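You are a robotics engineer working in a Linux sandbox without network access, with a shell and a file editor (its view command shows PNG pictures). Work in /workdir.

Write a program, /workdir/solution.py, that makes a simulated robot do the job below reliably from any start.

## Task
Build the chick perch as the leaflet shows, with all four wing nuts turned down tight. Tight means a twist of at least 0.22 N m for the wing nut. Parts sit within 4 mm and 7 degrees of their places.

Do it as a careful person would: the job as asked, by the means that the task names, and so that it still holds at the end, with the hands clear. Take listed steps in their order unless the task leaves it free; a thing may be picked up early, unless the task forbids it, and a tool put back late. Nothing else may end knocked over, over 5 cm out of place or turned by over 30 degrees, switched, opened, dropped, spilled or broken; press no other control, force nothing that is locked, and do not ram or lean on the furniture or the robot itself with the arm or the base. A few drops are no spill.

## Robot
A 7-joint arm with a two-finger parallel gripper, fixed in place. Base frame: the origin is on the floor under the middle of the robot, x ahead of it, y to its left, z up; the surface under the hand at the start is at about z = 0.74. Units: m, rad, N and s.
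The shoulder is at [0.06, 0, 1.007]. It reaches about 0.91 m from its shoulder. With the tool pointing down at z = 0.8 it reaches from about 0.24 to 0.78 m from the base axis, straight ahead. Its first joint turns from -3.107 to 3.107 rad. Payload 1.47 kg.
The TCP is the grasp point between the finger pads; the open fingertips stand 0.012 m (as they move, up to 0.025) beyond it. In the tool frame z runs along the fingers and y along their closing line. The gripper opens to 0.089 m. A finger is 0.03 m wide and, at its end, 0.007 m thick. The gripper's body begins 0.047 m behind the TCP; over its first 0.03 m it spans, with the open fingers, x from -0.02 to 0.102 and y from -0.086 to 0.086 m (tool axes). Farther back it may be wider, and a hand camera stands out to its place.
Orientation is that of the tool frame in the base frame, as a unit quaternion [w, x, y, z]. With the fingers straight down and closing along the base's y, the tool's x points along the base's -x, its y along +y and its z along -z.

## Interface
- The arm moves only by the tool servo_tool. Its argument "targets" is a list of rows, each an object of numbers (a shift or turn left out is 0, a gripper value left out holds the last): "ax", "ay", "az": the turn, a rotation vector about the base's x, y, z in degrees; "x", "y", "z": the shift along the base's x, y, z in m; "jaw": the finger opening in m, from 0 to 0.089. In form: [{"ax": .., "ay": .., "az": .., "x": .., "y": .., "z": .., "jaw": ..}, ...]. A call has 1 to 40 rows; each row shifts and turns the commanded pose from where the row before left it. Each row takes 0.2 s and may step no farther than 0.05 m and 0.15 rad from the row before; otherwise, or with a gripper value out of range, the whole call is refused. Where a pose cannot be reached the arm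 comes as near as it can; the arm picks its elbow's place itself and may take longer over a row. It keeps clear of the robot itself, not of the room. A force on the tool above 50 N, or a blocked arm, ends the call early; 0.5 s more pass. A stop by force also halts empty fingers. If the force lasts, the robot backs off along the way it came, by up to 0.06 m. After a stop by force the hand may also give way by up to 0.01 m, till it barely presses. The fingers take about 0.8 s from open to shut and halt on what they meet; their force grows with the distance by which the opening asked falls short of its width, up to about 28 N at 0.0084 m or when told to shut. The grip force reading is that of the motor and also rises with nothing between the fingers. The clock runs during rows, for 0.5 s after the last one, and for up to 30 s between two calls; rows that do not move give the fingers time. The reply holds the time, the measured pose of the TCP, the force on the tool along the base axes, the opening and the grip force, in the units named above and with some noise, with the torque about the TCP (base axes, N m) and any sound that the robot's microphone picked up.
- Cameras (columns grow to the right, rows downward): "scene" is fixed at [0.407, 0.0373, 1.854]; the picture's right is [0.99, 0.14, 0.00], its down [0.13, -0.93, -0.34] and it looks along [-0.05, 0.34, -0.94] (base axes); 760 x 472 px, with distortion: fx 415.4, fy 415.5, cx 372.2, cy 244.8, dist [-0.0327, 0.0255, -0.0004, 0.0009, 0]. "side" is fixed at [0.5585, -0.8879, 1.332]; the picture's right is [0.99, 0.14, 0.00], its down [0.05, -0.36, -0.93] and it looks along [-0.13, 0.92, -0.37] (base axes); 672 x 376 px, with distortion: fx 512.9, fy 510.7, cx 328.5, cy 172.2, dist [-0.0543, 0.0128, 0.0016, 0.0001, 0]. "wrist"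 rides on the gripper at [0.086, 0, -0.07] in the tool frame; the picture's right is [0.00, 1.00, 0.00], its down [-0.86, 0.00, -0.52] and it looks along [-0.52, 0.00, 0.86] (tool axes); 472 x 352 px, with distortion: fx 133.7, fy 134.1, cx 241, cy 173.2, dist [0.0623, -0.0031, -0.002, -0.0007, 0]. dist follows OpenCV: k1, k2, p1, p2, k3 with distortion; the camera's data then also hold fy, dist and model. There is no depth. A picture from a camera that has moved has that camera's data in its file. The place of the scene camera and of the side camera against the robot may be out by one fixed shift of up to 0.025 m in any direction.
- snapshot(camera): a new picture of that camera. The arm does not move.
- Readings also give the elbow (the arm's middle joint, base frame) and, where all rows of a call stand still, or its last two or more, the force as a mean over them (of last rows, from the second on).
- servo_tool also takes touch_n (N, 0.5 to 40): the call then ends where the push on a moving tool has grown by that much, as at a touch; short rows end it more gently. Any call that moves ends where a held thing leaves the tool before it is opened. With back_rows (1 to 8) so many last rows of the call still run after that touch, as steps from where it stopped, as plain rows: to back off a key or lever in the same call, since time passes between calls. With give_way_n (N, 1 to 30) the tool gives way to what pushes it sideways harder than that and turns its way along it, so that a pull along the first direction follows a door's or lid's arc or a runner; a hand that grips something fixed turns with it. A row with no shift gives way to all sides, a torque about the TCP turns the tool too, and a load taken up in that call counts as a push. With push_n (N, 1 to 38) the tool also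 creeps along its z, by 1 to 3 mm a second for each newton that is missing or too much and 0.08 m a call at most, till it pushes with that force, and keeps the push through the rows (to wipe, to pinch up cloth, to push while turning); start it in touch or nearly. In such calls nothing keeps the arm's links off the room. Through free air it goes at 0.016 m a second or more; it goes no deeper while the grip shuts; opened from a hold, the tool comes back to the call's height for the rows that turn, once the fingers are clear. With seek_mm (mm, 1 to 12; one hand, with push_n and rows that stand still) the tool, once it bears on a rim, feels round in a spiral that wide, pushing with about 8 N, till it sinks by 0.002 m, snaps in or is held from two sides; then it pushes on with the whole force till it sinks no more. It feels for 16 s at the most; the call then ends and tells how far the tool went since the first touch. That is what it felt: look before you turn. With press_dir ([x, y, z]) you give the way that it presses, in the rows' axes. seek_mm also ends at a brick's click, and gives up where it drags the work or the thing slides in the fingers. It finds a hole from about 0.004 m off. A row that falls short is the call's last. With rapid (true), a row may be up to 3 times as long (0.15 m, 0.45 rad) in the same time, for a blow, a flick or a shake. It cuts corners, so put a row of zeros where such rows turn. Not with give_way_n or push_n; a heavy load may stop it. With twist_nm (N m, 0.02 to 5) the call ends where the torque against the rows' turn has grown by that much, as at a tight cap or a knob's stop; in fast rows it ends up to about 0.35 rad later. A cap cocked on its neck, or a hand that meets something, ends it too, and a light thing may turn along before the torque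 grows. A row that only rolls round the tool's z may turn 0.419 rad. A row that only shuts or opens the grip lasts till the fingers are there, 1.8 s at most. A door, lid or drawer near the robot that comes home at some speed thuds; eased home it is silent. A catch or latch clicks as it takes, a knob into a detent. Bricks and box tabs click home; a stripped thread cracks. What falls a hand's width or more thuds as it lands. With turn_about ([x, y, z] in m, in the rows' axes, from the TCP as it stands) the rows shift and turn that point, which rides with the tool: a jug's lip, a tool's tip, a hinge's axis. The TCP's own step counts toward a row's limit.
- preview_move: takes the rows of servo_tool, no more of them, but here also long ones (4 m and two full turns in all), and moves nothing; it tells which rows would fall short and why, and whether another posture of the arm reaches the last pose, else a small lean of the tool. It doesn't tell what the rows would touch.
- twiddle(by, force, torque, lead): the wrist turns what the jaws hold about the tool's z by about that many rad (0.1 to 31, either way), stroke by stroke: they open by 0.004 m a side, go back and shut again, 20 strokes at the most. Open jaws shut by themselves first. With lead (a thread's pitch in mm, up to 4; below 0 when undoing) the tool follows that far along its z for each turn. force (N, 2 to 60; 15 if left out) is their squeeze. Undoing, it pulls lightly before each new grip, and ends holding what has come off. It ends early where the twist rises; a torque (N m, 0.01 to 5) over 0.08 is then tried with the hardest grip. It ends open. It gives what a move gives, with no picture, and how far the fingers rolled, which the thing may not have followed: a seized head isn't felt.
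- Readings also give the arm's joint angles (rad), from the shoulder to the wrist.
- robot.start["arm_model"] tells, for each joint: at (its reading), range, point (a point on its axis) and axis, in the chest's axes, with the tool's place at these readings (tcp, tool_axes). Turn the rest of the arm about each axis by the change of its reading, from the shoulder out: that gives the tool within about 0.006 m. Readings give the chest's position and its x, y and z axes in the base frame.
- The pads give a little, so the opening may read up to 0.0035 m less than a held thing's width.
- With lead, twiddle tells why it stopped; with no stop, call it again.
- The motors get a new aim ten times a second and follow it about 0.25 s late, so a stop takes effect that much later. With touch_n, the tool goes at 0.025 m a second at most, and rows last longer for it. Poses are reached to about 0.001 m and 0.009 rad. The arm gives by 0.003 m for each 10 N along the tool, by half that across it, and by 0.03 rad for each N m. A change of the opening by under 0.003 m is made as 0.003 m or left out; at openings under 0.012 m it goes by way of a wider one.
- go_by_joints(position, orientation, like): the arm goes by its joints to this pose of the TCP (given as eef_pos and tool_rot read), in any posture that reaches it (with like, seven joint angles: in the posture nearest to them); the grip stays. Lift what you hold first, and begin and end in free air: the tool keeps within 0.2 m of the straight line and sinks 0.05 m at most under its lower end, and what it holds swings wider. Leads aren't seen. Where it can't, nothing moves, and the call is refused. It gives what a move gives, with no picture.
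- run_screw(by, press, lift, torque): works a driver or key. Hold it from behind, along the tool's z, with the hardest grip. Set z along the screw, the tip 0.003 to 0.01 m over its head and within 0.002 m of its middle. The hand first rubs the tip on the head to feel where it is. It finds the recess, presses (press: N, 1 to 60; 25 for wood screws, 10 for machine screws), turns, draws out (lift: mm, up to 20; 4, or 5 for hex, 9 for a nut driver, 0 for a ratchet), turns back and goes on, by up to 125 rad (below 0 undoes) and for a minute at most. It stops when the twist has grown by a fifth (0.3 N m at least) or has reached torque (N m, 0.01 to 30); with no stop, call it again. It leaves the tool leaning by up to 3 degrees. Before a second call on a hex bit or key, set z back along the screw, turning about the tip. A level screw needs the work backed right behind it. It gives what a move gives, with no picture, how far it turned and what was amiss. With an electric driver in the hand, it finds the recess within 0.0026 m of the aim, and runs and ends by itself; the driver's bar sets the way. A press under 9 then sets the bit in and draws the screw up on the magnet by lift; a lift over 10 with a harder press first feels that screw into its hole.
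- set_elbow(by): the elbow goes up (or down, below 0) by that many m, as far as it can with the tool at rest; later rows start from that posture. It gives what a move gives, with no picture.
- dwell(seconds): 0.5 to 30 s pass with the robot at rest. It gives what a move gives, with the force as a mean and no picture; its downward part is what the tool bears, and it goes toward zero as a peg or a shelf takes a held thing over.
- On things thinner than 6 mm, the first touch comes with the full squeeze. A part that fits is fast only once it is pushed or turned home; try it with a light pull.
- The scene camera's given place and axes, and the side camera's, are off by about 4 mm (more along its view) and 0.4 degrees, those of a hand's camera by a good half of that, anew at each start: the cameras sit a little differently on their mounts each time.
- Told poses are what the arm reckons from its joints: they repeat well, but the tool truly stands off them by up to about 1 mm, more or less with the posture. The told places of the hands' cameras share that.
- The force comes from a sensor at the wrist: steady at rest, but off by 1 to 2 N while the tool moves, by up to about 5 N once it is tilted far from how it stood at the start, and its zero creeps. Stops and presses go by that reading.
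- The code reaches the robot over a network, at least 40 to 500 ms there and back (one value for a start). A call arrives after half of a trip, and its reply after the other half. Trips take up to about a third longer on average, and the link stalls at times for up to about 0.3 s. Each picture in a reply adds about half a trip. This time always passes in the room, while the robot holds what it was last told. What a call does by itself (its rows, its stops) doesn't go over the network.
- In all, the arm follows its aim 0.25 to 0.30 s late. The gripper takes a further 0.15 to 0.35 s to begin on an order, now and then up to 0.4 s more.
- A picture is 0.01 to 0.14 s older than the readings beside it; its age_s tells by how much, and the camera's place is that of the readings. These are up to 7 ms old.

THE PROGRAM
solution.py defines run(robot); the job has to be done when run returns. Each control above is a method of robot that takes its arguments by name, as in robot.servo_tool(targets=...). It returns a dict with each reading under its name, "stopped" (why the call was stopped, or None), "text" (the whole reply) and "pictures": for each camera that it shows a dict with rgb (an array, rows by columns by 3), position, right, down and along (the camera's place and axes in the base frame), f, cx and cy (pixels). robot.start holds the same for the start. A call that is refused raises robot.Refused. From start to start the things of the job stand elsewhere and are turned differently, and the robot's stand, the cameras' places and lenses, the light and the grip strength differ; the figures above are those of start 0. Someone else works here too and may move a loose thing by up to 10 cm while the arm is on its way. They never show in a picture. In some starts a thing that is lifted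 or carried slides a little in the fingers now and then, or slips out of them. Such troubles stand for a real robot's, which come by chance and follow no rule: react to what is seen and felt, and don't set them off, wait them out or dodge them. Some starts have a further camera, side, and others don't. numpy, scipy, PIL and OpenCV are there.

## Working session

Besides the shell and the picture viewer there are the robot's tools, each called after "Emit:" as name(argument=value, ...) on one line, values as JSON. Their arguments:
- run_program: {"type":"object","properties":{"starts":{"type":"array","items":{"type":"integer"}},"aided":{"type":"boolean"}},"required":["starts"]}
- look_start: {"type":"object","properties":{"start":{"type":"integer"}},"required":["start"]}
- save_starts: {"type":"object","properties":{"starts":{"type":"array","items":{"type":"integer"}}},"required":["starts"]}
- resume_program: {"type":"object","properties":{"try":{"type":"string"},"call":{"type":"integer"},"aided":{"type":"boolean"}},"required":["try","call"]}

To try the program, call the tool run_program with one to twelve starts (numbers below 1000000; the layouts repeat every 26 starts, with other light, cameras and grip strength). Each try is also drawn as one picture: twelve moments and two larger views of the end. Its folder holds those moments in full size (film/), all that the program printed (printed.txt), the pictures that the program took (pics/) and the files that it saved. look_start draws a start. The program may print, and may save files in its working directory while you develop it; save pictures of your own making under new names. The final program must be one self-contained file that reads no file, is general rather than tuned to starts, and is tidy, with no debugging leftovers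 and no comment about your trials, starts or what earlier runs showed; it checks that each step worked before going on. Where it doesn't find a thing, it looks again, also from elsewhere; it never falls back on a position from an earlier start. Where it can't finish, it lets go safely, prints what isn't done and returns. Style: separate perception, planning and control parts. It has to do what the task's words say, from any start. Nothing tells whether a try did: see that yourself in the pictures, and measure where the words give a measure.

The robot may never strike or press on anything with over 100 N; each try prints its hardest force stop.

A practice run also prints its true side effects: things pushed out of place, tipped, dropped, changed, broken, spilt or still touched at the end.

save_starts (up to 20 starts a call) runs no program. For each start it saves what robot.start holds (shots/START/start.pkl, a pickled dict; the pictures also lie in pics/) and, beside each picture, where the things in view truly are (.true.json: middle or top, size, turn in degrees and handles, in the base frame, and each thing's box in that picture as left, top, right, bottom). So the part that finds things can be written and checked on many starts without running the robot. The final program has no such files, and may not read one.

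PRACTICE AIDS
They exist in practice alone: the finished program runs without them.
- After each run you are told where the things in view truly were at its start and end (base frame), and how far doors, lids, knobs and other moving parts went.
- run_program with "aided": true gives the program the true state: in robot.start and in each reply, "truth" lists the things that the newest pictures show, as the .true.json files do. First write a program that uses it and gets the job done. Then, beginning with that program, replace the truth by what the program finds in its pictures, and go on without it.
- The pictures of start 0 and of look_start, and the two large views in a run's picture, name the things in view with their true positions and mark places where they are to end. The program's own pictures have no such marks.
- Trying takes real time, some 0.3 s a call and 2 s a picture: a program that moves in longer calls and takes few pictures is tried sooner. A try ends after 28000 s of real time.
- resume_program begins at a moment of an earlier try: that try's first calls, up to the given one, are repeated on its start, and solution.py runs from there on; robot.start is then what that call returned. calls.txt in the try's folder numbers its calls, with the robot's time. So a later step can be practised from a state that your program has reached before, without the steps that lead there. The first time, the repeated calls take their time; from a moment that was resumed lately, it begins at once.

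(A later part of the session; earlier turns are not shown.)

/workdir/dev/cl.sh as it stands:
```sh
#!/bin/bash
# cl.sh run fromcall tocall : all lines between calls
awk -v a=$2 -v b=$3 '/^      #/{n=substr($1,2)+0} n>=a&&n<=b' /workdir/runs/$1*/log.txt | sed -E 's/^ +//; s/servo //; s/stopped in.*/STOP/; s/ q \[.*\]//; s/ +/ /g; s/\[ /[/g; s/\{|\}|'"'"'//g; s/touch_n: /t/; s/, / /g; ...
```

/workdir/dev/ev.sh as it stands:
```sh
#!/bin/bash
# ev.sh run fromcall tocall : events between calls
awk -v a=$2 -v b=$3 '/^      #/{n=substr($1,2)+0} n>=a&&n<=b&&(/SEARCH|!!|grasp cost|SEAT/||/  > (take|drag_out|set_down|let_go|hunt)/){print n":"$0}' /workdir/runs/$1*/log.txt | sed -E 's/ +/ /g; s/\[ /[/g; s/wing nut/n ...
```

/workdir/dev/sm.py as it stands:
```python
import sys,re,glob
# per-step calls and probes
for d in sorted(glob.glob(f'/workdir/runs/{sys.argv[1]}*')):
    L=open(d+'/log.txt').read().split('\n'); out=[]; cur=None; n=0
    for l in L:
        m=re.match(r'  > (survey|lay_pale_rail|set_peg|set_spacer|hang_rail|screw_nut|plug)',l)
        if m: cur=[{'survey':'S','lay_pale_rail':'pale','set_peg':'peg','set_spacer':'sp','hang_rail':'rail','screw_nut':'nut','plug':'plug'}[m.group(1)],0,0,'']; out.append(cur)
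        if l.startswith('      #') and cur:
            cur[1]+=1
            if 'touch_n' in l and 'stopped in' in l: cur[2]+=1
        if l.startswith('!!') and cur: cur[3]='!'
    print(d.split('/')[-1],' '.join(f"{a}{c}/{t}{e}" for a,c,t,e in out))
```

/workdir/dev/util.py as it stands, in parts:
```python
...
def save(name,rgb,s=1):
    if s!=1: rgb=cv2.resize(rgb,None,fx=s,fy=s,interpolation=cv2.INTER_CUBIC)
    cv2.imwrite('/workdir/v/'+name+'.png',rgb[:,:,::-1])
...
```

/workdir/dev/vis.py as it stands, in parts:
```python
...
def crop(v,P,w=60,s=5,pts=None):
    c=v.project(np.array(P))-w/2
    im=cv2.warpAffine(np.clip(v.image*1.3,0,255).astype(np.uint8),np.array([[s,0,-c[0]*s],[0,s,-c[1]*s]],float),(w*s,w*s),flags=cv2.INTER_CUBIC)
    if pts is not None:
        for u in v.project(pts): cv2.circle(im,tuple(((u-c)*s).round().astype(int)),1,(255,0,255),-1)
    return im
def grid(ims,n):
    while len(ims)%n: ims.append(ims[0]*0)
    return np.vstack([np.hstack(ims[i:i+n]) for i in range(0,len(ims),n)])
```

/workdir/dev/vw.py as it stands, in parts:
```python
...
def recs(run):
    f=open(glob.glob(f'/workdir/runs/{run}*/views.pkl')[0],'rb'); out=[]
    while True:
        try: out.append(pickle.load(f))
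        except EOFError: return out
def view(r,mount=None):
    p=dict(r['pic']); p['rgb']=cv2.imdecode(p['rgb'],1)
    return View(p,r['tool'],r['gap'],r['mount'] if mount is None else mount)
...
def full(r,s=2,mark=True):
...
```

Emit:
run_program(starts=[169,168,167,179,182,183,198,196], aided=true)

```text
start 169: the program ran to its end; ended at 1563 s after 668 calls; force stops 0; side effects: none; picture: runs/030_start169/film.png
truly, at the start (base frame, m): pale rail middle [0.547, 0.284, 0.749], turned -5.0 degrees; stained rail middle [0.51, 0.353, 0.749], turned 0.0 degrees; stained rail middle [0.507, 0.522, 0.749], turned -153.0 degrees; round spacer middle [0.425, -0.369, 0.762], turned 148.0 degrees; round spacer middle [0.321, -0.341, 0.762], turned 154.0 degrees; round spacer middle [0.813, -0.207, 0.762], turned -75.0 degrees; round spacer middle [0.435, -0.295, 0.762], turned -112.0 degrees; round spacer middle [0.336, 0.133, 0.762], turned -98.0 degrees; round spacer middle [0.471, -0.166, 0.762], turned -141.0 degrees; wooden peg middle [0.646, -0.188, 0.77], turned -117.0 degrees; wooden peg middle [0.694, 0.088, 0.767], turned 71.0 degrees; treat cup middle [0.615, -0.3, 0.784], turned -90.0 degrees; small mirror middle [0.615, -0.375, 0.806], turned 0.0 degrees; wing nut middle [0.34, -0.132, 0.75], turned 171.0 degrees; wing nut middle [0.524, -0.186, 0.75], turned -95.0 degrees; wing nut middle [0.696, -0.13, 0.75], turned -67.0 degrees
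truly, at the end (base frame, m): pale rail middle [0.43, 0.05, 0.779], turned 90.0 degrees; stained rail middle [0.599, 0.049, 0.877], turned 90.0 degrees; stained rail middle [0.515, 0.049, 0.832], turned -90.0 degrees; round spacer middle [0.6, -0.076, 0.8], turned -175.0 degrees; round spacer middle [0.599, -0.077, 0.845], turned -161.0 degrees; round spacer middle [0.601, 0.174, 0.845], turned -45.0 degrees; round spacer middle [0.514, -0.076, 0.8], turned -97.0 degrees; round spacer middle [0.601, 0.174, 0.8], turned -124.0 degrees; round spacer middle [0.516, 0.174, 0.8], turned -97.0 degrees; wooden peg middle [0.43, 0.175, 0.779], turned -75.0 degrees; wooden peg middle [0.43, -0.076, 0.779], turned 45.0 degrees; treat cup middle [0.515, 0.049, 0.846], turned 0.0 degrees; small mirror middle [0.6, 0.049, 0.913], turned -90.0 degrees; wing nut middle [0.514, -0.075, 0.852], turned -67.0 degrees; wing nut middle [0.599, -0.076, 0.897], turned 110.0 degrees; wing nut middle [0.515, 0.175, 0.852], turned 145.0 degrees
#305 stained rail slipped out of fingers
#347 wing nut is no longer where it was
#382 wing nut slipped out of fingers
#443 wing nut slipped out of fingers
#469 wing nut slipped out of fingers
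The chick perch is built.
cpu 105 s, views 168, calls 668

start 168: the program ran to its end; ended at 4167 s after 1375 calls; force stops 0; side effects: none; picture: runs/030_start168/film.png
truly, at the start (base frame, m): pale rail middle [0.183, 0.601, 0.749], turned 44.0 degrees; stained rail middle [0.139, 0.645, 0.749], turned 47.0 degrees; stained rail middle [0.064, 0.713, 0.749], turned -137.0 degrees; round spacer middle [0.523, 0.259, 0.762], turned -145.0 degrees; round spacer middle [0.482, 0.16, 0.762], turned -117.0 degrees; round spacer middle [0.433, 0.204, 0.762], turned 66.0 degrees; round spacer middle [0.596, 0.149, 0.762], turned 120.0 degrees; round spacer middle [0.813, 0.19, 0.762], turned 14.0 degrees; round spacer middle [0.331, 0.226, 0.762], turned 104.0 degrees; wooden peg middle [0.611, 0.235, 0.767], turned -48.0 degrees; wooden peg middle [0.55, 0.489, 0.767], turned -104.0 degrees; treat cup middle [0.682, 0.258, 0.784], turned -45.0 degrees; small mirror middle [0.735, 0.205, 0.806], turned 45.0 degrees; wing nut middle [0.576, 0.302, 0.75], turned 97.0 degrees; wing nut middle [0.603, 0.026, 0.75], turned -62.0 degrees; wing nut middle [0.686, 0.499, 0.75], turned -117.0 degrees
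truly, at the end (base frame, m): pale rail middle [0.304, 0.376, 0.779], turned 135.0 degrees; stained rail middle [0.363, 0.436, 0.832], turned 135.0 degrees; stained rail middle [0.424, 0.496, 0.877], turned 135.0 degrees; round spacer middle [0.336, 0.583, 0.8], turned -110.0 degrees; round spacer middle [0.276, 0.525, 0.8], turned -58.0 degrees; round spacer middle [0.512, 0.407, 0.845], turned 111.0 degrees; round spacer middle [0.513, 0.407, 0.8], turned 147.0 degrees; round spacer middle [0.337, 0.585, 0.845], turned -2.0 degrees; round spacer middle [0.452, 0.347, 0.8], turned 73.0 degrees; wooden peg middle [0.215, 0.464, 0.779], turned 0.0 degrees; wooden peg middle [0.391, 0.287, 0.779], turned -111.0 degrees; treat cup middle [0.682, 0.258, 0.784], turned -45.0 degrees; small mirror middle [0.735, 0.205, 0.806], turned 45.0 degrees; wing nut middle [0.515, 0.553, 0.747], turned 173.0 degrees; wing nut middle [0.452, 0.347, 0.852], turned 137.0 degrees; wing nut middle [0.512, 0.406, 0.897], turned -9.0 degrees
#371 wing nut slipped out of fingers
#598 wing nut slipped out of fingers
#717 wing nut cannot be taken squarely
#827 wing nut cannot be taken squarely
#935 wing nut cannot be taken squarely
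#1044 wing nut cannot be taken squarely
#1152 wing nut cannot be taken squarely
#1261 wing nut cannot be taken squarely
#1370 wing nut cannot be taken squarely
Stopped: the wing nut cannot be taken squarely. Not done: turn the rear left wing nut down tight; put the cup in the front rail; put the mirror in the rear rail.
cpu 503 s, views 365, calls 1375

start 167: the program ran to its end; ended at 1305 s after 519 calls; force stops 0; side effects: none; picture: runs/030_start167/film.png
truly, at the start (base frame, m): pale rail middle [0.114, 0.635, 0.749], turned -133.0 degrees; stained rail middle [0.057, 0.721, 0.749], turned 45.0 degrees; stained rail middle [0.006, 0.764, 0.749], turned 48.0 degrees; round spacer middle [0.226, 0.333, 0.762], turned -77.0 degrees; round spacer middle [0.723, 0.189, 0.762], turned 73.0 degrees; round spacer middle [0.45, 0.131, 0.762], turned 24.0 degrees; round spacer middle [0.476, 0.315, 0.762], turned -164.0 degrees; round spacer middle [0.651, 0.45, 0.762], turned 50.0 degrees; round spacer middle [0.348, 0.26, 0.762], turned 58.0 degrees; wooden peg middle [0.48, 0.395, 0.767], turned 5.0 degrees; wooden peg middle [0.705, 0.39, 0.767], turned -21.0 degrees; treat cup middle [0.612, 0.329, 0.784], turned -45.0 degrees; small mirror middle [0.665, 0.276, 0.806], turned 45.0 degrees; wing nut middle [0.617, 0.395, 0.75], turned 144.0 degrees; wing nut middle [0.377, 0.184, 0.75], turned -64.0 degrees; wing nut middle [0.711, 0.264, 0.75], turned -151.0 degrees
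truly, at the end (base frame, m): pale rail middle [0.233, 0.445, 0.779], turned -45.0 degrees; stained rail middle [0.293, 0.505, 0.832], turned -45.0 degrees; stained rail middle [0.352, 0.566, 0.877], turned -45.0 degrees; round spacer middle [0.265, 0.654, 0.8], turned -56.0 degrees; round spacer middle [0.441, 0.477, 0.8], turned 102.0 degrees; round spacer middle [0.38, 0.417, 0.8], turned 85.0 degrees; round spacer middle [0.204, 0.595, 0.8], turned -120.0 degrees; round spacer middle [0.265, 0.655, 0.845], turned 94.0 degrees; round spacer middle [0.441, 0.477, 0.845], turned 42.0 degrees; wooden peg middle [0.32, 0.356, 0.779], turned 29.0 degrees; wooden peg middle [0.144, 0.535, 0.779], turned 24.0 degrees; treat cup middle [0.293, 0.505, 0.846], turned 45.0 degrees; small mirror middle [0.353, 0.566, 0.913], turned -45.0 degrees; wing nut middle [0.205, 0.594, 0.852], turned -160.0 degrees; wing nut middle [0.38, 0.416, 0.852], turned 6.0 degrees; wing nut middle [0.265, 0.654, 0.897], turned 15.0 degrees
The chick perch is built.
cpu 55 s, views 129, calls 519

start 179: the program ran to its end; ended at 1426 s after 595 calls; force stops 0; side effects: none; picture: runs/030_start179/film.png
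truly, at the start (base frame, m): pale rail middle [0.131, 0.659, 0.749], turned 48.0 degrees; stained rail middle [0.107, 0.735, 0.749], turned -139.0 degrees; stained rail middle [0.002, 0.784, 0.749], turned 35.0 degrees; round spacer middle [0.502, 0.226, 0.762], turned 134.0 degrees; round spacer middle [0.436, 0.117, 0.762], turned 32.0 degrees; round spacer middle [0.392, 0.186, 0.762], turned 116.0 degrees; round spacer middle [0.561, 0.287, 0.762], turned -172.0 degrees; round spacer middle [0.407, 0.262, 0.762], turned -103.0 degrees; round spacer middle [0.551, 0.168, 0.762], turned -73.0 degrees; wooden peg middle [0.69, 0.188, 0.767], turned -123.0 degrees; wooden peg middle [0.524, 0.088, 0.767], turned 167.0 degrees; treat cup middle [0.612, 0.329, 0.784], turned -45.0 degrees; small mirror middle [0.665, 0.276, 0.806], turned 45.0 degrees; wing nut middle [0.48, 0.273, 0.75], turned 47.0 degrees; wing nut middle [0.754, 0.307, 0.75], turned -29.0 degrees; wing nut middle [0.474, 0.634, 0.75], turned -145.0 degrees
truly, at the end (base frame, m): pale rail middle [0.234, 0.445, 0.779], turned 135.0 degrees; stained rail middle [0.294, 0.506, 0.832], turned 135.0 degrees; stained rail middle [0.355, 0.565, 0.877], turned 135.0 degrees; round spacer middle [0.208, 0.594, 0.8], turned 180.0 degrees; round spacer middle [0.383, 0.417, 0.8], turned 91.0 degrees; round spacer middle [0.268, 0.653, 0.8], turned 156.0 degrees; round spacer middle [0.442, 0.475, 0.8], turned -149.0 degrees; round spacer middle [0.268, 0.654, 0.845], turned -60.0 degrees; round spacer middle [0.444, 0.476, 0.845], turned -43.0 degrees; wooden peg middle [0.322, 0.356, 0.779], turned -72.0 degrees; wooden peg middle [0.147, 0.534, 0.779], turned -133.0 degrees; treat cup middle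 [0.295, 0.506, 0.846], turned 45.0 degrees; small mirror middle [0.355, 0.564, 0.913], turned -45.0 degrees; wing nut middle [0.383, 0.416, 0.852], turned 171.0 degrees; wing nut middle [0.443, 0.476, 0.897], turned 175.0 degrees; wing nut middle [0.268, 0.654, 0.897], turned -4.0 degrees
The chick perch is built.
cpu 62 s, views 136, calls 595

start 182: the program ran to its end; ended at 1477 s after 618 calls; force stops 0; side effects: none; picture: runs/030_start182/film.png
truly, at the start (base frame, m): pale rail middle [0.161, 0.561, 0.749], turned 41.0 degrees; stained rail middle [0.104, 0.603, 0.749], turned 42.0 degrees; stained rail middle [0.052, 0.699, 0.749], turned 42.0 degrees; round spacer middle [0.64, 0.353, 0.762], turned -178.0 degrees; round spacer middle [0.514, -0.016, 0.762], turned -54.0 degrees; round spacer middle [0.703, 0.064, 0.762], turned -164.0 degrees; round spacer middle [0.253, 0.224, 0.762], turned 76.0 degrees; round spacer middle [0.586, 0.162, 0.762], turned 90.0 degrees; round spacer middle [0.475, 0.137, 0.762], turned 125.0 degrees; wooden peg middle [0.519, 0.324, 0.765], turned 5.0 degrees; wooden peg middle [0.608, 0.061, 0.767], turned -56.0 degrees; treat cup middle [0.647, 0.223, 0.784], turned -45.0 degrees; small mirror middle [0.7, 0.17, 0.806], turned 45.0 degrees; wing nut middle [0.415, 0.187, 0.75], turned -114.0 degrees; wing nut middle [0.661, 0.126, 0.75], turned -28.0 degrees; wing nut middle [0.39, 0.123, 0.75], turned -88.0 degrees
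truly, at the end (base frame, m): pale rail middle [0.269, 0.34, 0.779], turned 135.0 degrees; stained rail middle [0.329, 0.4, 0.832], turned 135.0 degrees; stained rail middle [0.39, 0.46, 0.877], turned -45.0 degrees; round spacer middle [0.301, 0.549, 0.8], turned -146.0 degrees; round spacer middle [0.418, 0.312, 0.8], turned -39.0 degrees; round spacer middle [0.478, 0.371, 0.845], turned -119.0 degrees; round spacer middle [0.478, 0.372, 0.8], turned 54.0 degrees; round spacer middle [0.302, 0.548, 0.845], turned 119.0 degrees; round spacer middle [0.242, 0.488, 0.8], turned -176.0 degrees; wooden peg middle [0.181, 0.428, 0.779], turned 60.0 degrees; wooden peg middle [0.358, 0.252, 0.779], turned -13.0 degrees; treat cup middle [0.33, 0.4, 0.846], turned 45.0 degrees; small mirror middle [0.389, 0.46, 0.913], turned -45.0 degrees; wing nut middle [0.241, 0.488, 0.852], turned -170.0 degrees; wing nut middle [0.478, 0.371, 0.897], turned -14.0 degrees; wing nut middle [0.418, 0.311, 0.852], turned -14.0 degrees
#99 pale rail has not gone home
The chick perch is built.
cpu 91 s, views 160, calls 618

start 183: the program ran to its end; ended at 1536 s after 640 calls; force stops 0; side effects: none; picture: runs/030_start183/film.png
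truly, at the start (base frame, m): pale rail middle [0.523, 0.379, 0.749], turned -5.0 degrees; stained rail middle [0.466, 0.452, 0.749], turned -2.0 degrees; stained rail middle [0.466, 0.592, 0.749], turned -168.0 degrees; round spacer middle [0.37, -0.092, 0.762], turned 99.0 degrees; round spacer middle [0.69, -0.259, 0.762], turned -168.0 degrees; round spacer middle [0.335, -0.308, 0.762], turned 122.0 degrees; round spacer middle [0.457, -0.224, 0.762], turned -41.0 degrees; round spacer middle [0.666, -0.335, 0.762], turned -70.0 degrees; round spacer middle [0.67, -0.179, 0.762], turned -126.0 degrees; wooden peg middle [0.533, -0.123, 0.77], turned -156.0 degrees; wooden peg middle [0.374, -0.219, 0.767], turned 104.0 degrees; treat cup middle [0.565, -0.2, 0.784], turned -90.0 degrees; small mirror middle [0.565, -0.275, 0.806], turned 0.0 degrees; wing nut middle [0.465, -0.099, 0.75], turned 95.0 degrees; wing nut middle [0.631, -0.265, 0.75], turned 91.0 degrees; wing nut middle [0.29, 0.043, 0.75], turned -53.0 degrees
truly, at the end (base frame, m): pale rail middle [0.381, 0.151, 0.779], turned 90.0 degrees; stained rail middle [0.465, 0.15, 0.832], turned 90.0 degrees; stained rail middle [0.551, 0.151, 0.877], turned 90.0 degrees; round spacer middle [0.55, 0.277, 0.8], turned 127.0 degrees; round spacer middle [0.551, 0.026, 0.845], turned -163.0 degrees; round spacer middle [0.465, 0.276, 0.8], turned -163.0 degrees; round spacer middle [0.551, 0.277, 0.845], turned -15.0 degrees; round spacer middle [0.55, 0.027, 0.8], turned -51.0 degrees; round spacer middle [0.465, 0.026, 0.8], turned -72.0 degrees; wooden peg middle [0.38, 0.276, 0.779], turned -105.0 degrees; wooden peg middle [0.381, 0.026, 0.779], turned 132.0 degrees; treat cup middle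 [0.466, 0.151, 0.846], turned 0.0 degrees; small mirror middle [0.551, 0.152, 0.913], turned -90.0 degrees; wing nut middle [0.465, 0.276, 0.852], turned -25.0 degrees; wing nut middle [0.55, 0.026, 0.897], turned -63.0 degrees; wing nut middle [0.465, 0.026, 0.852], turned 108.0 degrees
The chick perch is built.
cpu 62 s, views 134, calls 640

start 198: the program ran to its end; ended at 1406 s after 537 calls; force stops 0; side effects: none; picture: runs/030_start198/film.png
truly, at the start (base frame, m): pale rail middle [0.457, 0.314, 0.749], turned -4.0 degrees; stained rail middle [0.455, 0.406, 0.749], turned -8.0 degrees; stained rail middle [0.476, 0.608, 0.749], turned -164.0 degrees; round spacer middle [0.46, -0.244, 0.762], turned 83.0 degrees; round spacer middle [0.46, -0.124, 0.762], turned 177.0 degrees; round spacer middle [0.304, -0.261, 0.762], turned -131.0 degrees; round spacer middle [0.328, -0.186, 0.762], turned 164.0 degrees; round spacer middle [0.3, -0.03, 0.762], turned 18.0 degrees; round spacer middle [0.352, -0.118, 0.762], turned -103.0 degrees; wooden peg middle [0.76, -0.168, 0.767], turned -150.0 degrees; wooden peg middle [0.558, -0.355, 0.77], turned 20.0 degrees; treat cup middle [0.565, -0.25, 0.784], turned -90.0 degrees; small mirror middle [0.565, -0.325, 0.806], turned 0.0 degrees; wing nut middle [0.723, -0.234, 0.75], turned 158.0 degrees; wing nut middle [0.677, 0.04, 0.75], turned 4.0 degrees; wing nut middle [0.398, -0.276, 0.75], turned -159.0 degrees
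truly, at the end (base frame, m): pale rail middle [0.38, 0.099, 0.779], turned 90.0 degrees; stained rail middle [0.466, 0.099, 0.832], turned 90.0 degrees; stained rail middle [0.551, 0.099, 0.877], turned 90.0 degrees; round spacer middle [0.551, -0.026, 0.8], turned 109.0 degrees; round spacer middle [0.466, -0.026, 0.8], turned 162.0 degrees; round spacer middle [0.551, 0.224, 0.8], turned -53.0 degrees; round spacer middle [0.465, 0.223, 0.8], turned -136.0 degrees; round spacer middle [0.551, -0.026, 0.845], turned 18.0 degrees; round spacer middle [0.55, 0.224, 0.845], turned -58.0 degrees; wooden peg middle [0.381, -0.027, 0.779], turned 85.0 degrees; wooden peg middle [0.38, 0.223, 0.779], turned 144.0 degrees; treat cup middle [0.465, 0.098, 0.846], turned 0.0 degrees; small mirror middle [0.55, 0.099, 0.913], turned -90.0 degrees; wing nut middle [0.465, 0.224, 0.852], turned -49.0 degrees; wing nut middle [0.465, -0.026, 0.852], turned -93.0 degrees; wing nut middle [0.55, 0.224, 0.897], turned -34.0 degrees
The chick perch is built.
cpu 58 s, views 128, calls 537

start 196: the program ran to its end; ended at 5192 s after 2353 calls; force stops 0; side effects: none; picture: runs/030_start196/film.png
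truly, at the start (base frame, m): pale rail middle [0.142, 0.602, 0.749], turned 49.0 degrees; stained rail middle [0.071, 0.651, 0.749], turned 45.0 degrees; stained rail middle [-0.009, 0.703, 0.749], turned -122.0 degrees; round spacer middle [0.683, 0.464, 0.762], turned 153.0 degrees; round spacer middle [0.573, 0.585, 0.762], turned 26.0 degrees; round spacer middle [0.538, 0.113, 0.762], turned -157.0 degrees; round spacer middle [0.176, 0.307, 0.762], turned 101.0 degrees; round spacer middle [0.347, 0.19, 0.762], turned -164.0 degrees; round spacer middle [0.745, 0.335, 0.762], turned 151.0 degrees; wooden peg middle [0.583, 0.183, 0.767], turned 137.0 degrees; wooden peg middle [0.488, 0.313, 0.767], turned -176.0 degrees; treat cup middle [0.612, 0.258, 0.784], turned -45.0 degrees; small mirror middle [0.665, 0.205, 0.806], turned 45.0 degrees; wing nut middle [0.381, 0.1, 0.75], turned -92.0 degrees; wing nut middle [0.397, 0.575, 0.75], turned 116.0 degrees; wing nut middle [0.461, 0.179, 0.75], turned 99.0 degrees
truly, at the end (base frame, m): pale rail middle [0.233, 0.373, 0.779], turned 135.0 degrees; stained rail middle [0.293, 0.433, 0.832], turned 135.0 degrees; stained rail middle [0.352, 0.493, 0.877], turned 135.0 degrees; round spacer middle [0.265, 0.582, 0.845], turned -162.0 degrees; round spacer middle [0.205, 0.521, 0.8], turned 58.0 degrees; round spacer middle [0.442, 0.405, 0.8], turned -120.0 degrees; round spacer middle [0.265, 0.581, 0.8], turned 99.0 degrees; round spacer middle [0.381, 0.345, 0.8], turned -150.0 degrees; round spacer middle [0.442, 0.405, 0.845], turned 167.0 degrees; wooden peg middle [0.322, 0.284, 0.779], turned 162.0 degrees; wooden peg middle [0.144, 0.461, 0.779], turned -151.0 degrees; treat cup middle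 [0.612, 0.258, 0.784], turned -45.0 degrees; small mirror middle [0.665, 0.205, 0.806], turned 45.0 degrees; wing nut middle [0.381, 0.1, 0.75], turned -92.0 degrees; wing nut middle [0.441, 0.404, 0.897], turned -9.0 degrees; wing nut middle [0.381, 0.344, 0.852], turned 171.0 degrees
#173 wing nut is not to be seen
#516 wing nut cannot be got at
#954 wing nut cannot be got at
#1199 arm does not get to its goal
#1318 wing nut cannot be got at
#1334 wing nut cannot be got at
#1350 wing nut cannot be got at
#1572 wing nut cannot be got at
#1772 wing nut cannot be got at
#1991 wing nut cannot be got at
#2196 wing nut cannot be got at
#2347 arm does not get to its goal
Stopped: the arm does not get to its goal. Not done: turn the rear left wing nut down tight; put the cup in the front rail; put the mirror in the rear rail.
cpu 1213 s, views 985, calls 2353
```

```bash
cd /workdir/dev; python3 sm.py 030; ./ev.sh 030_start168 590 720; echo; ./ev.sh 030_start196 60 520 | grep -v 'grasp cost\|let_go' | head -70; grep -m8 'spot wing nut' ../runs/030_start196/log.txt
```

```text
030_start167 S45/0 pale12/1 peg19/1 peg19/1 sp14/0 sp16/0 sp15/2 sp14/2 sp13/1 sp12/1 rail17/1 rail17/0 nut27/1 nut40/2 nut40/2 nut39/2 plug15/1 plug16/1
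030_start168 S47/0 pale13/1 peg20/1 peg23/1 sp15/0 sp31/6 sp14/1 sp30/7 sp12/1 sp29/7 rail18/1 rail18/0 nut14/0! nut57/2 nut44/2 nut41/3 nut26/1! nut84/5! nut80/5! nut78/5! nut79/5! nut78/5! nut79/5! nut80/5!
030_start169 S45/0 pale14/1 peg22/3 peg20/1 sp19/0 sp16/1 sp14/1 sp12/1 sp17/1 sp13/1 rail16/1 rail13/1! rail22/1 nut8/0! nut23/0! nut33/1 nut15/0! nut19/0! nut35/1 nut27/1 nut46/3 plug13/1 plug38/12
030_start179 S49/0 pale16/1 peg20/1 peg20/0 sp13/0 sp13/1 sp14/1 sp14/1 sp14/1 sp14/1 rail19/1 rail34/1 nut26/1 nut28/1 nut41/2 nut41/2 plug14/1 plug69/18
030_start182 S42/0 pale20/1! pale29/1! peg20/1 peg45/2 sp15/1 sp16/0 sp13/1 sp14/1 sp12/1 sp14/1 rail21/1 rail19/1 nut28/1 nut29/1 nut40/2 nut43/2 plug15/1 plug23/4
030_start183 S50/0 pale14/2 peg20/1 peg27/3 sp20/3 sp23/3 sp20/4 sp31/8 sp20/4 sp27/8 rail21/1 rail19/1 nut29/1 nut28/1 nut46/2 nut41/2 plug15/1 plug55/13
030_start196 S53/0 pale13/1 peg19/1 peg23/1 sp20/0! sp13/0 sp13/1 sp13/1 sp16/1 sp12/1 rail16/1 rail15/0 nut107/0! nut236/0! nut143/0! nut29/2 nut31/1 nut31/1 nut6/0! nut10/0! nut10/0! nut121/0! nut104/0! nut118/0! nut109/0! nut87/0!
030_start198 S49/0 pale13/1 peg21/2 peg23/1 sp16/1 sp15/1 sp12/1 sp13/1 sp20/1 sp17/1 rail18/1 rail18/1 nut27/2 nut29/2 nut29/2 nut28/1 plug16/1 plug45/8
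598:!! SETBACK the nut slipped out of the fingers
602: > hunt nut t=1511
611: SEARCH nut 0.64 at [510.6 557.1 747.8] lean 100 err[-0.4 -0.9 0.8] yaw-0.8 tilt101
621: SEARCH nut 0.63 at [510.5 557.3 747.3] lean 101 err[-0.5 -0.7 0.3] yaw-0.8 tilt101
623: > drag_out nut t=1575
632: > hunt nut t=1604
642: SEARCH nut 0.67 at [510.2 557.2 747.3] lean 101 err[-0.8 -0.8 0.3] yaw-0.4 tilt101
644: > drag_out nut t=1647
653: > hunt nut t=1676
664: SEARCH nut 0.67 at [510.4 557.4 747.5] lean 101 err[-0.6 -0.6 0.5] yaw-1.4 tilt101
666: > drag_out nut t=1720
675: > hunt nut t=1748
685: SEARCH nut 0.66 at [510.6 557.2 747.6] lean 101 err[-0.4 -0.8 0.6] yaw-1.1 tilt101
687: > drag_out nut t=1795
696: > hunt nut t=1824
706: SEARCH nut 0.66 at [510.6 557.4 747.5] lean 101 err[-0.4 -0.6 0.5] yaw-0.9 tilt101
708: > drag_out nut t=1868
717:!! SETBACK the nut cannot be taken squarely

90: > take pale rail t=187
106: SEAT pale rail 0.95 at [232.8 374.7 778.4] lean 0 off [-0.1 0.3 -1.2] 1 err[-0.2 -0.3 -0.6] yaw-0.0 tilt0
109: > take peg t=225
130: SEAT peg 0.81 at [320.9 285. 779.7] lean 0 off [0.5 -0.8 -0. ] 1 err[-1.1 -1. 0.7] yaw0.0 tilt0
133: > take peg t=270
158: SEAT peg 0.76 at [144.1 461.7 779.5] lean 0 off [-0.1 -0.5 0.4] 1 err[-0.9 -2.3 -0.5] yaw0.0 tilt0
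161:!! GONE nut err[-0.4 -0.5 0.7] yaw-0.5 tilt0
161: > hunt nut t=325
172: SEARCH nut 0.10 at [380.3 99.2 750.9] lean 0 err[-0.7 -0.8 0.9] yaw-0.6 tilt0
172:!! SETBACK the nut is not to be seen
172: > take spacer t=345
188: SEAT spacer 0.71 at [441.1 406.4 800.1] lean 0 off [0.4 0.2 -0.4] 1 err[-0.9 -0.6 0.1] yaw0.0 tilt0
191: > take spacer t=394
206: SEAT spacer 0.67 at [264.8 582.7 800.2] lean 0 off [0.2 -0.1 0. ] 1 err[-0.2 -1.3 0.2] yaw0.0 tilt0
209: > take spacer t=434
224: SEAT spacer 0.77 at [381.5 346.7 800.1] lean 0 off [0.5 0.6 -0.8] 1 err[-0.5 -0.3 0.1] yaw0.0 tilt0
227: > take spacer t=470
242: SEAT spacer 0.77 at [205. 523.3 800.7] lean 0 off [0.2 0.6 0.2] 1 err[-1. -0.7 0.7] yaw0.0 tilt0
245: > take spacer t=510
263: SEAT spacer 0.64 at [442.1 407. 846.3] lean 0 off [0.8 0.4 0.1] 1 err[-0.9 0. 1.3] yaw0.0 tilt0
266: > take spacer t=556
280: SEAT spacer 0.70 at [264.6 583.6 845.9] lean 0 off [0.2 0.7 0.1] 1 err[-0.4 -0.4 0.9] yaw0.0 tilt0
283: > take rail t=593
301: SEAT rail 0.78 at [293.5 434.8 832.6] lean 0 off [0.6 0.5 0.3] 1 err[-0.5 -1.2 0.6] yaw-0.1 tilt0
304: > take rail t=632
321: SEAT rail 0.74 at [353.2 494.3 877.4] lean 0 off [0.2 -0.2 -0.1] 1 err[1.2 -1.7 0.4] yaw0.3 tilt0
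321: > hunt nut t=666
332: SEARCH nut 0.11 at [380.4 99.2 750.7] lean 0 err[-0.6 -0.8 0.7] yaw-0.1 tilt0
343: SEARCH nut 0.10 at [348.9 369.8 786. ] lean 101 notruth
353: SEARCH nut 0.05 at [600.6 60.5 764.6] lean 16 notruth
364: SEARCH nut 0.25 at [199.9 535. 851.8] lean 101 notruth
374: SEARCH nut 0.22 at [222.6 381. 801.5] lean 35 notruth
384: SEARCH nut 0.08 at [626.7 235.4 802.4] lean 124 notruth
395: SEARCH nut 0.05 at [606.2 64. 760.4] lean 0 notruth
405: SEARCH nut 0.20 at [382.2 359.7 850.7] lean 115 notruth
416: SEARCH nut 0.17 at [386.8 333.6 851.6] lean 101 notruth
430: SEARCH nut 0.16 at [213.1 385. 798.7] lean 99 notruth
442: SEARCH nut 0.22 at [381.7 340.4 862.4] lean 117 notruth
453: SEARCH nut 0.02 at [949.5 459.9 760.8] lean 101 notruth
463: SEARCH nut 0.30 at [337.9 510.8 791.1] lean 166 notruth
473: SEARCH nut 0.25 at [450.6 394.9 897.2] lean 114 notruth
483: SEARCH nut 0.06 at [402. 578.5 763.3] lean 0 err[5. 3.5 13.3] yaw3.3 tilt0
493: SEARCH nut 0.02 at [-122.4 548.5 754.8] lean 152 notruth
503: SEARCH nut 0.45 at [149. 1015.4 750.3] lean 0 notruth
513: SEARCH nut 0.25 at [98.9 1055.1 750.4] lean 151 notruth
515: > drag_out nut t=1116
515:!! SETBACK the nut cannot be got at
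520: > hunt nut t=1129
    spot wing nut [0.2, 0.13, 0.13, 0.13]
    spot wing nut [0.33]
    spot wing nut [0.32]
    spot wing nut [0.22]
    spot wing nut [0.13]
    spot wing nut []
    spot wing nut []
    spot wing nut []
```

```bash
cd /workdir/dev; ./cl.sh 030_start168 621 634 | cut -c1-135; sed -n 286,430p src/c_perception.py; python3 - <<'E'
from vw import *
R=recs('030_start196'); ims=[]
for i,r in enumerate(R):
    if 158<r['call']<175 or 483<=r['call']<=484:
        v=view(r); P=[0.381,0.1,0.75] if r['call']<200 else [.397,.575,.75]
        ims.append(crop(v,P,50,7))
print(len(ims)); 
save('a',np.vstack([grid(ims[:7],7),cv2.resize(np.hstack([full(R[k],1.5,False) for k in (20,55,58)]),(2450,476))]))
E
```

```text
#621 15 [162.7 42.9 1.7 -8.4] -> [561.7 461.4 894.3] F [-1.26 0.49 -0.68] T [-0.06 -0.25 -0.14] g 0.0887 
view 159 #622
spot wing nut [0.04]
SEARCH wing nut score 0.63 at [510.5 557.3 747.3] lean 101 err[-0.5 -0.7 0.3] yaw-0.8 tilt101
#623 21 [-6.9 37.5 -8.6 96.7] -> [553.8 498.4 884.8] F [-1.04 0.6 -0.52] T [-0.06 -0.21 -0.03] g 0.0887 
view 160 #624
fit wing nut 1 score 0.86 moved [-0.5 0.4 0 ] [-0.1 0 0.4] err[-0.9 -0.3 0.3] yaw-0.3 tilt101
fit wing nut 1 score 0.86 moved [0 0 0.1] [0 0 0] err[-1. -0.4 0.3] yaw-0.3 tilt101
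> drag_out wing nut t=1575
#625 1 [0 0 0 0] [0.0] -> [553.9 498.3 884.9] F [-1.28 0.42 -0.43] T [-0.07 -0.19 -0.04] g 0.0 
#626 25 [-20.8 48.5 -38.7 -107.8] -> [533.3 547.1 847. ] F [-0.97 0.67 -0.24] T [-0.1 -0.21 -0.08] g 0.0 
#627 16 [-10.3 17.8 -56.4 0 ] t4 -> [523.9 565.8 790.7] F [-1.2 0.4 0.0] T [-0.09 -0.21 -0.08] g 0.0 
#628 9 [0 0 -13. 0] t2 -> [524.4 565.4 781.3] F [-1.0 0.5 0.3] T [-0.08 -0.16 -0.07] g 0.0 STOP
#629 1 [0 0 -1. 0] -> [524.5 565.4 781.3] F [-0.8 0.3 1.6] T [-0.08 -0.14 -0.06] g 0.0 
#630 9 [0 -35. 0 0] t10 -> [524.1 529.8 780.6] F [-1.1 0.4 -0.4] T [-0.07 -0.19 -0.07] g 0.0 
#631 2 [0 0 8. 0] t8 -> [524. 530.3 788.1] F [-1.2 0.6 -0.3] T [-0.1 -0.2 -0.07] g 0.0 
#632 13 [10.3 -17.8 56.4 0 ] t8 -> [534.8 511.8 844.2] F [-1.0 0.7 -0.3] T [-0.1 -0.17 -0.06] g 0.0 
> locate wing nut t=1604
> hunt wing nut t=1604
#633 1 [0 0 0 0] [0.089] -> [534.8 511.7 844. ] F [-0.99 0.57 -0.35] T [-0.09 -0.16 -0.06] g 0.0887 
#634 28 [30.8 -37. 67.9 106. ] -> [565.8 474.8 911.7] F [-1.37 0.53 0.03] T [-0.11 -0.26 -0.04] g 0.0887 
view 161 #635


PLAIN = (BASE, HOLDER, PALE_RAIL, STAINED_RAIL)         # things with large faces of one colour
UNSURE = 0.35                                           # how odd a spot counts that cannot be judged
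# The cue that a shape shows above some height, and the share of it that stands out; a nut mirrors what it stands on.
MARKS = {PEG: ("stain", PEG_HEAD, 1), NUT: ("shine", 0, 0.6), CUP: ("red", STUB, 1), STAINED_RAIL: ("stain", 0, 1),
         MIRROR: ("yellow", 0.086, 1), SPACER: ("pale", 0, 1), PALE_RAIL: ("pale", 0, 1)}


class Clues:
    """What a view shows that the known things do not account for."""

    def __init__(self, view, things, within_table):
        self.view, self.within_table = view, within_table
        depth, faces = self.foresee(things)
        odd = 1 - view.cues["cloth"] / 255
        for face in np.unique(faces[faces > 1]):
            colours = view.colour[faces == face]
            odd[faces == face] = np.maximum(colour_change(colours, np.median(colours, 0)), UNSURE)
        known = (ndimage.minimum_filter(faces, 3) == ndimage.maximum_filter(faces, 3)) & (faces > 0)
        across, down = (cv2.Sobel(np.log(view.image + 25), cv2.CV_32F, *order, scale=1 / 8) for order in ((1, 0), (0, 1)))
        slopes = np.dstack([(across ** 2 - down ** 2).sum(2), 2 * (across * down).sum(2)])      # at twice their angle
        size = norm(slopes, axis=2, keepdims=True) + 1e-9
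        slopes = cv2.GaussianBlur(slopes / size * ramp(np.sqrt(size), 0.02, 0.16), (0, 0), 0.7)
        self.layers = np.dstack([depth, np.where(known, odd, UNSURE), slopes]).astype(np.float32)

    def foresee(self, things):
        """For each pixel how far off the known things are, and the number of the plain face it shows (cloth: 1)."""
        eye, rays = place_of(self.view.camera), self.view.rays()
        depth = (TABLE - eye[2]) / np.minimum(rays[:, 2], -0.01)
        faces = np.where(self.within_table(eye + depth[:, None] * rays) > 0.008, 1, 0)
        for index, thing in enumerate(things):
            into, size = inv(thing.pose), np.hypot(thing.shape.radius, thing.shape.height / 2)
            near = np.flatnonzero(norm(np.cross(rays, thing.middle - eye), axis=1) < size)
            for solid in thing.shape.solids:
                entry, axis = cast(solid, apply(into, eye), rays[near] @ into[:3, :3].T)
                first = entry < depth[near]
                depth[near[first]] = entry[first]
                faces[near[first]] = (2 + 3 * index + axis[first]) * (thing.shape in PLAIN)
        return (layer.reshape(self.view.free.shape) * self.view.free for layer in (depth, faces))

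    def at(self, points):
        """For rows of points: their pixels, whether they are in sight, how odd they look and the slopes there."""
        pixels = self.view.project(points)
        layers = sample(self.layers, pixels)
        seen = norm(points - place_of(self.view.camera), axis=-1) < np.minimum(layers[..., 0] + 0.004, 0.38)
        return pixels, seen, layers[..., 1], layers[..., 2:]


def evenly(rows, count):
    return rows[np.linspace(0, len(rows) - 1, count).astype(int)]


@lru_cache(maxsize=None)
def aspects(shape, count=400):
    """Directions all round a shape, and for each the points and tangents of the edges that show from there."""
    heights, angles = np.linspace(-1, 1, count + 2)[1:-1], np.pi * (3 - 5 ** 0.5) * np.arange(count)
    directions = np.c_[np.sqrt(1 - heights ** 2)[:, None] * np.c_[np.cos(angles), np.sin(angles)], heights]
    table = []
    for eye in shape.middle + directions * (0.14 + shape.radius):
        edges = shape.outline(eye)
        edges = edges[~hidden(edges[:, :3] + 0.001 * edges[:, 6:], eye, [(shape, np.eye(4))])]
        table.append(evenly(edges, 56)[:, :6] - np.r_[shape.middle, 0, 0, 0])
    return directions, np.array(table, np.float32)


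def likeness(shape, turns, middles, clues, edges=True):
    """How well the clues bear out each of many poses, given as rotation matrices and the places of the middle."""
    cue, lowest, cover = MARKS[shape]
    back = turns.transpose(0, 2, 1)
    core, marks = (evenly(points - shape.middle, count) @ back + middles[:, None]
                   for points, count in ((shape.core, 29), (shape.skin[shape.skin[:, 2] > lowest], 13)))
    directions, table = aspects(shape)
    sums, counts = np.zeros((2, 3, len(turns)))
    for clue in clues:
        pixels, seen, _, _ = clue.at(marks)
        tests = [clue.at(core)[1:3], (seen, sample(clue.view.cues[cue], pixels) / 255)]
        if edges:
            towards = ((place_of(clue.view.camera) - middles)[:, None] @ turns)[:, 0]
            outline = table[np.argmax(towards @ directions.T, 1)]
            points = outline[..., :3] @ back + middles[:, None]
            pixels, seen, _, slopes = clue.at(points)
            x, y = np.moveaxis(clue.view.project(points + 0.001 * outline[..., 3:] @ back) - pixels, -1, 0)
            tests.append((seen, (slopes[..., 0] * (y * y - x * x) - slopes[..., 1] * 2 * x * y) / (x * x + y * y + 1e-9)))
        for index, (seen, values) in enumerate(tests):
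            sums[index] += (seen * values).mean(1)
            counts[index] += seen.mean(1)
    odd, colour, edge = sums / (counts + 0.5)
    on_table = ramp(clues[0].within_table(middles), 0, 0.03)
    return ramp(odd, 0, cover) ** 2 * ramp(colour, -0.04, 0.2) * (edge + 0.1) * on_table


def guesses(shape, clues, relief, middle, span, count, random):
    """Random poses where the clues look odd: turns, middles, and whether each may lie askew."""
    steps = np.arange(-span, span, 0.003)
    spots = np.dstack([*np.meshgrid(middle[0] + steps, middle[1] + steps), np.zeros([len(steps)] * 2)])
    spots[..., 2] = relief.lack(spots) + 0.006
    pixels, seen, odd, _ = map(np.array, zip(*(clue.at(spots) for clue in clues)))
    colour = np.array([sample(clue.view.cues[MARKS[shape][0]], at) for clue, at in zip(clues, pixels)]) / 255
    odd, colour = (cv2.GaussianBlur((seen * layer).sum(0) / (seen.sum(0) + 0.5), (0, 0), blur)
                   for layer, blur in ((odd, 0.8), (colour, 4)))
    odds = (odd ** 4 * ramp(colour, 0, 0.05)).ravel() + 1e-12
    middles = spots.reshape(-1, 3)[random.choice(len(odds), count, p=odds / odds.sum())]
    askew = random.random(count) < 0.4
    leans = np.where(askew & (random.random(count) < 0.5), np.arccos(random.uniform(-1, 1, count)),
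                     random.choice(shape.leans, count))
    yaws, spins = random.uniform(0, 2 * np.pi, (2, count))
    spins *= (askew | (shape.period == 0)) & (shape.radius < 0.1)
    return Rotation.from_euler("ZXZ", np.c_[yaws, leans, spins]).as_matrix(), middles, askew


def search(shape, clues, things, middle, span, count=12000):
    """The pose near middle, lying any way on the table or on the things, that the clues bear out best.

    Random guesses are bettered step by step.
    """
    random, relief = np.random.default_rng(int(clues[0].view.image.sum())), Relief(things)
    skin = shape.skin[::len(shape.skin) // 120 + 1] - shape.middle
    levers = np.array([norm(np.delete(skin, axis, 1), axis=1).max() for axis in range(3)])

    def rated(turns, middles, askew, edges=True):
        """Lays the poses onto what is under them, and scores them."""
        middles[:, 2] += relief.lack(skin @ turns.transpose(0, 2, 1) * [0.85, 0.85, 1] + middles[:, None]).max(1)
        return likeness(shape, turns, middles, clues, edges) * np.where(askew, 0.88, 1)

    turns, middles, askew = guesses(shape, clues, relief, middle, span, count, random)
    keep = np.argsort(-rated(turns, middles, askew, edges=False))[:count // 3]
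    turns, middles, askew = turns[keep], middles[keep], askew[keep]
    scores = rated(turns, middles, askew)
    for pace, alive in zip(np.geomspace(0.006, 0.0007, 80), np.geomspace(count / 12, 40, 80).astype(int)):
        keep = np.argsort(-scores)[:alive]
        turns, middles, askew, scores = turns[keep], middles[keep], askew[keep], scores[keep]
        noise = random.normal(0, pace, (alive, 7)) * random.random((alive, 7))
        own = Rotation.from_rotvec(noise[:, :3] / levers * np.c_[askew, askew, askew | (shape.period == 0)])
        new_turns = Rotation.from_rotvec(noise[:, 3:4] / levers.max() * UP).as_matrix() @ turns @ own.as_matrix()
        new_middles = middles + np.c_[noise[:, 4:6], np.zeros(alive)] + turns[..., 0] * noise[:, 6:] * levers[1] / 0.04
        new_scores = rated(new_turns, new_middles, askew)
        better = new_scores > scores
        turns[better], middles[better], scores[better] = new_turns[better], new_middles[better], new_scores[better]
    best = np.argmax(scores)
    pose = shift(*middles[best])
    pose[:3, :3] = turns[best]
    return Sighting(pose @ shift(*-shape.middle), scores[best])
8
```

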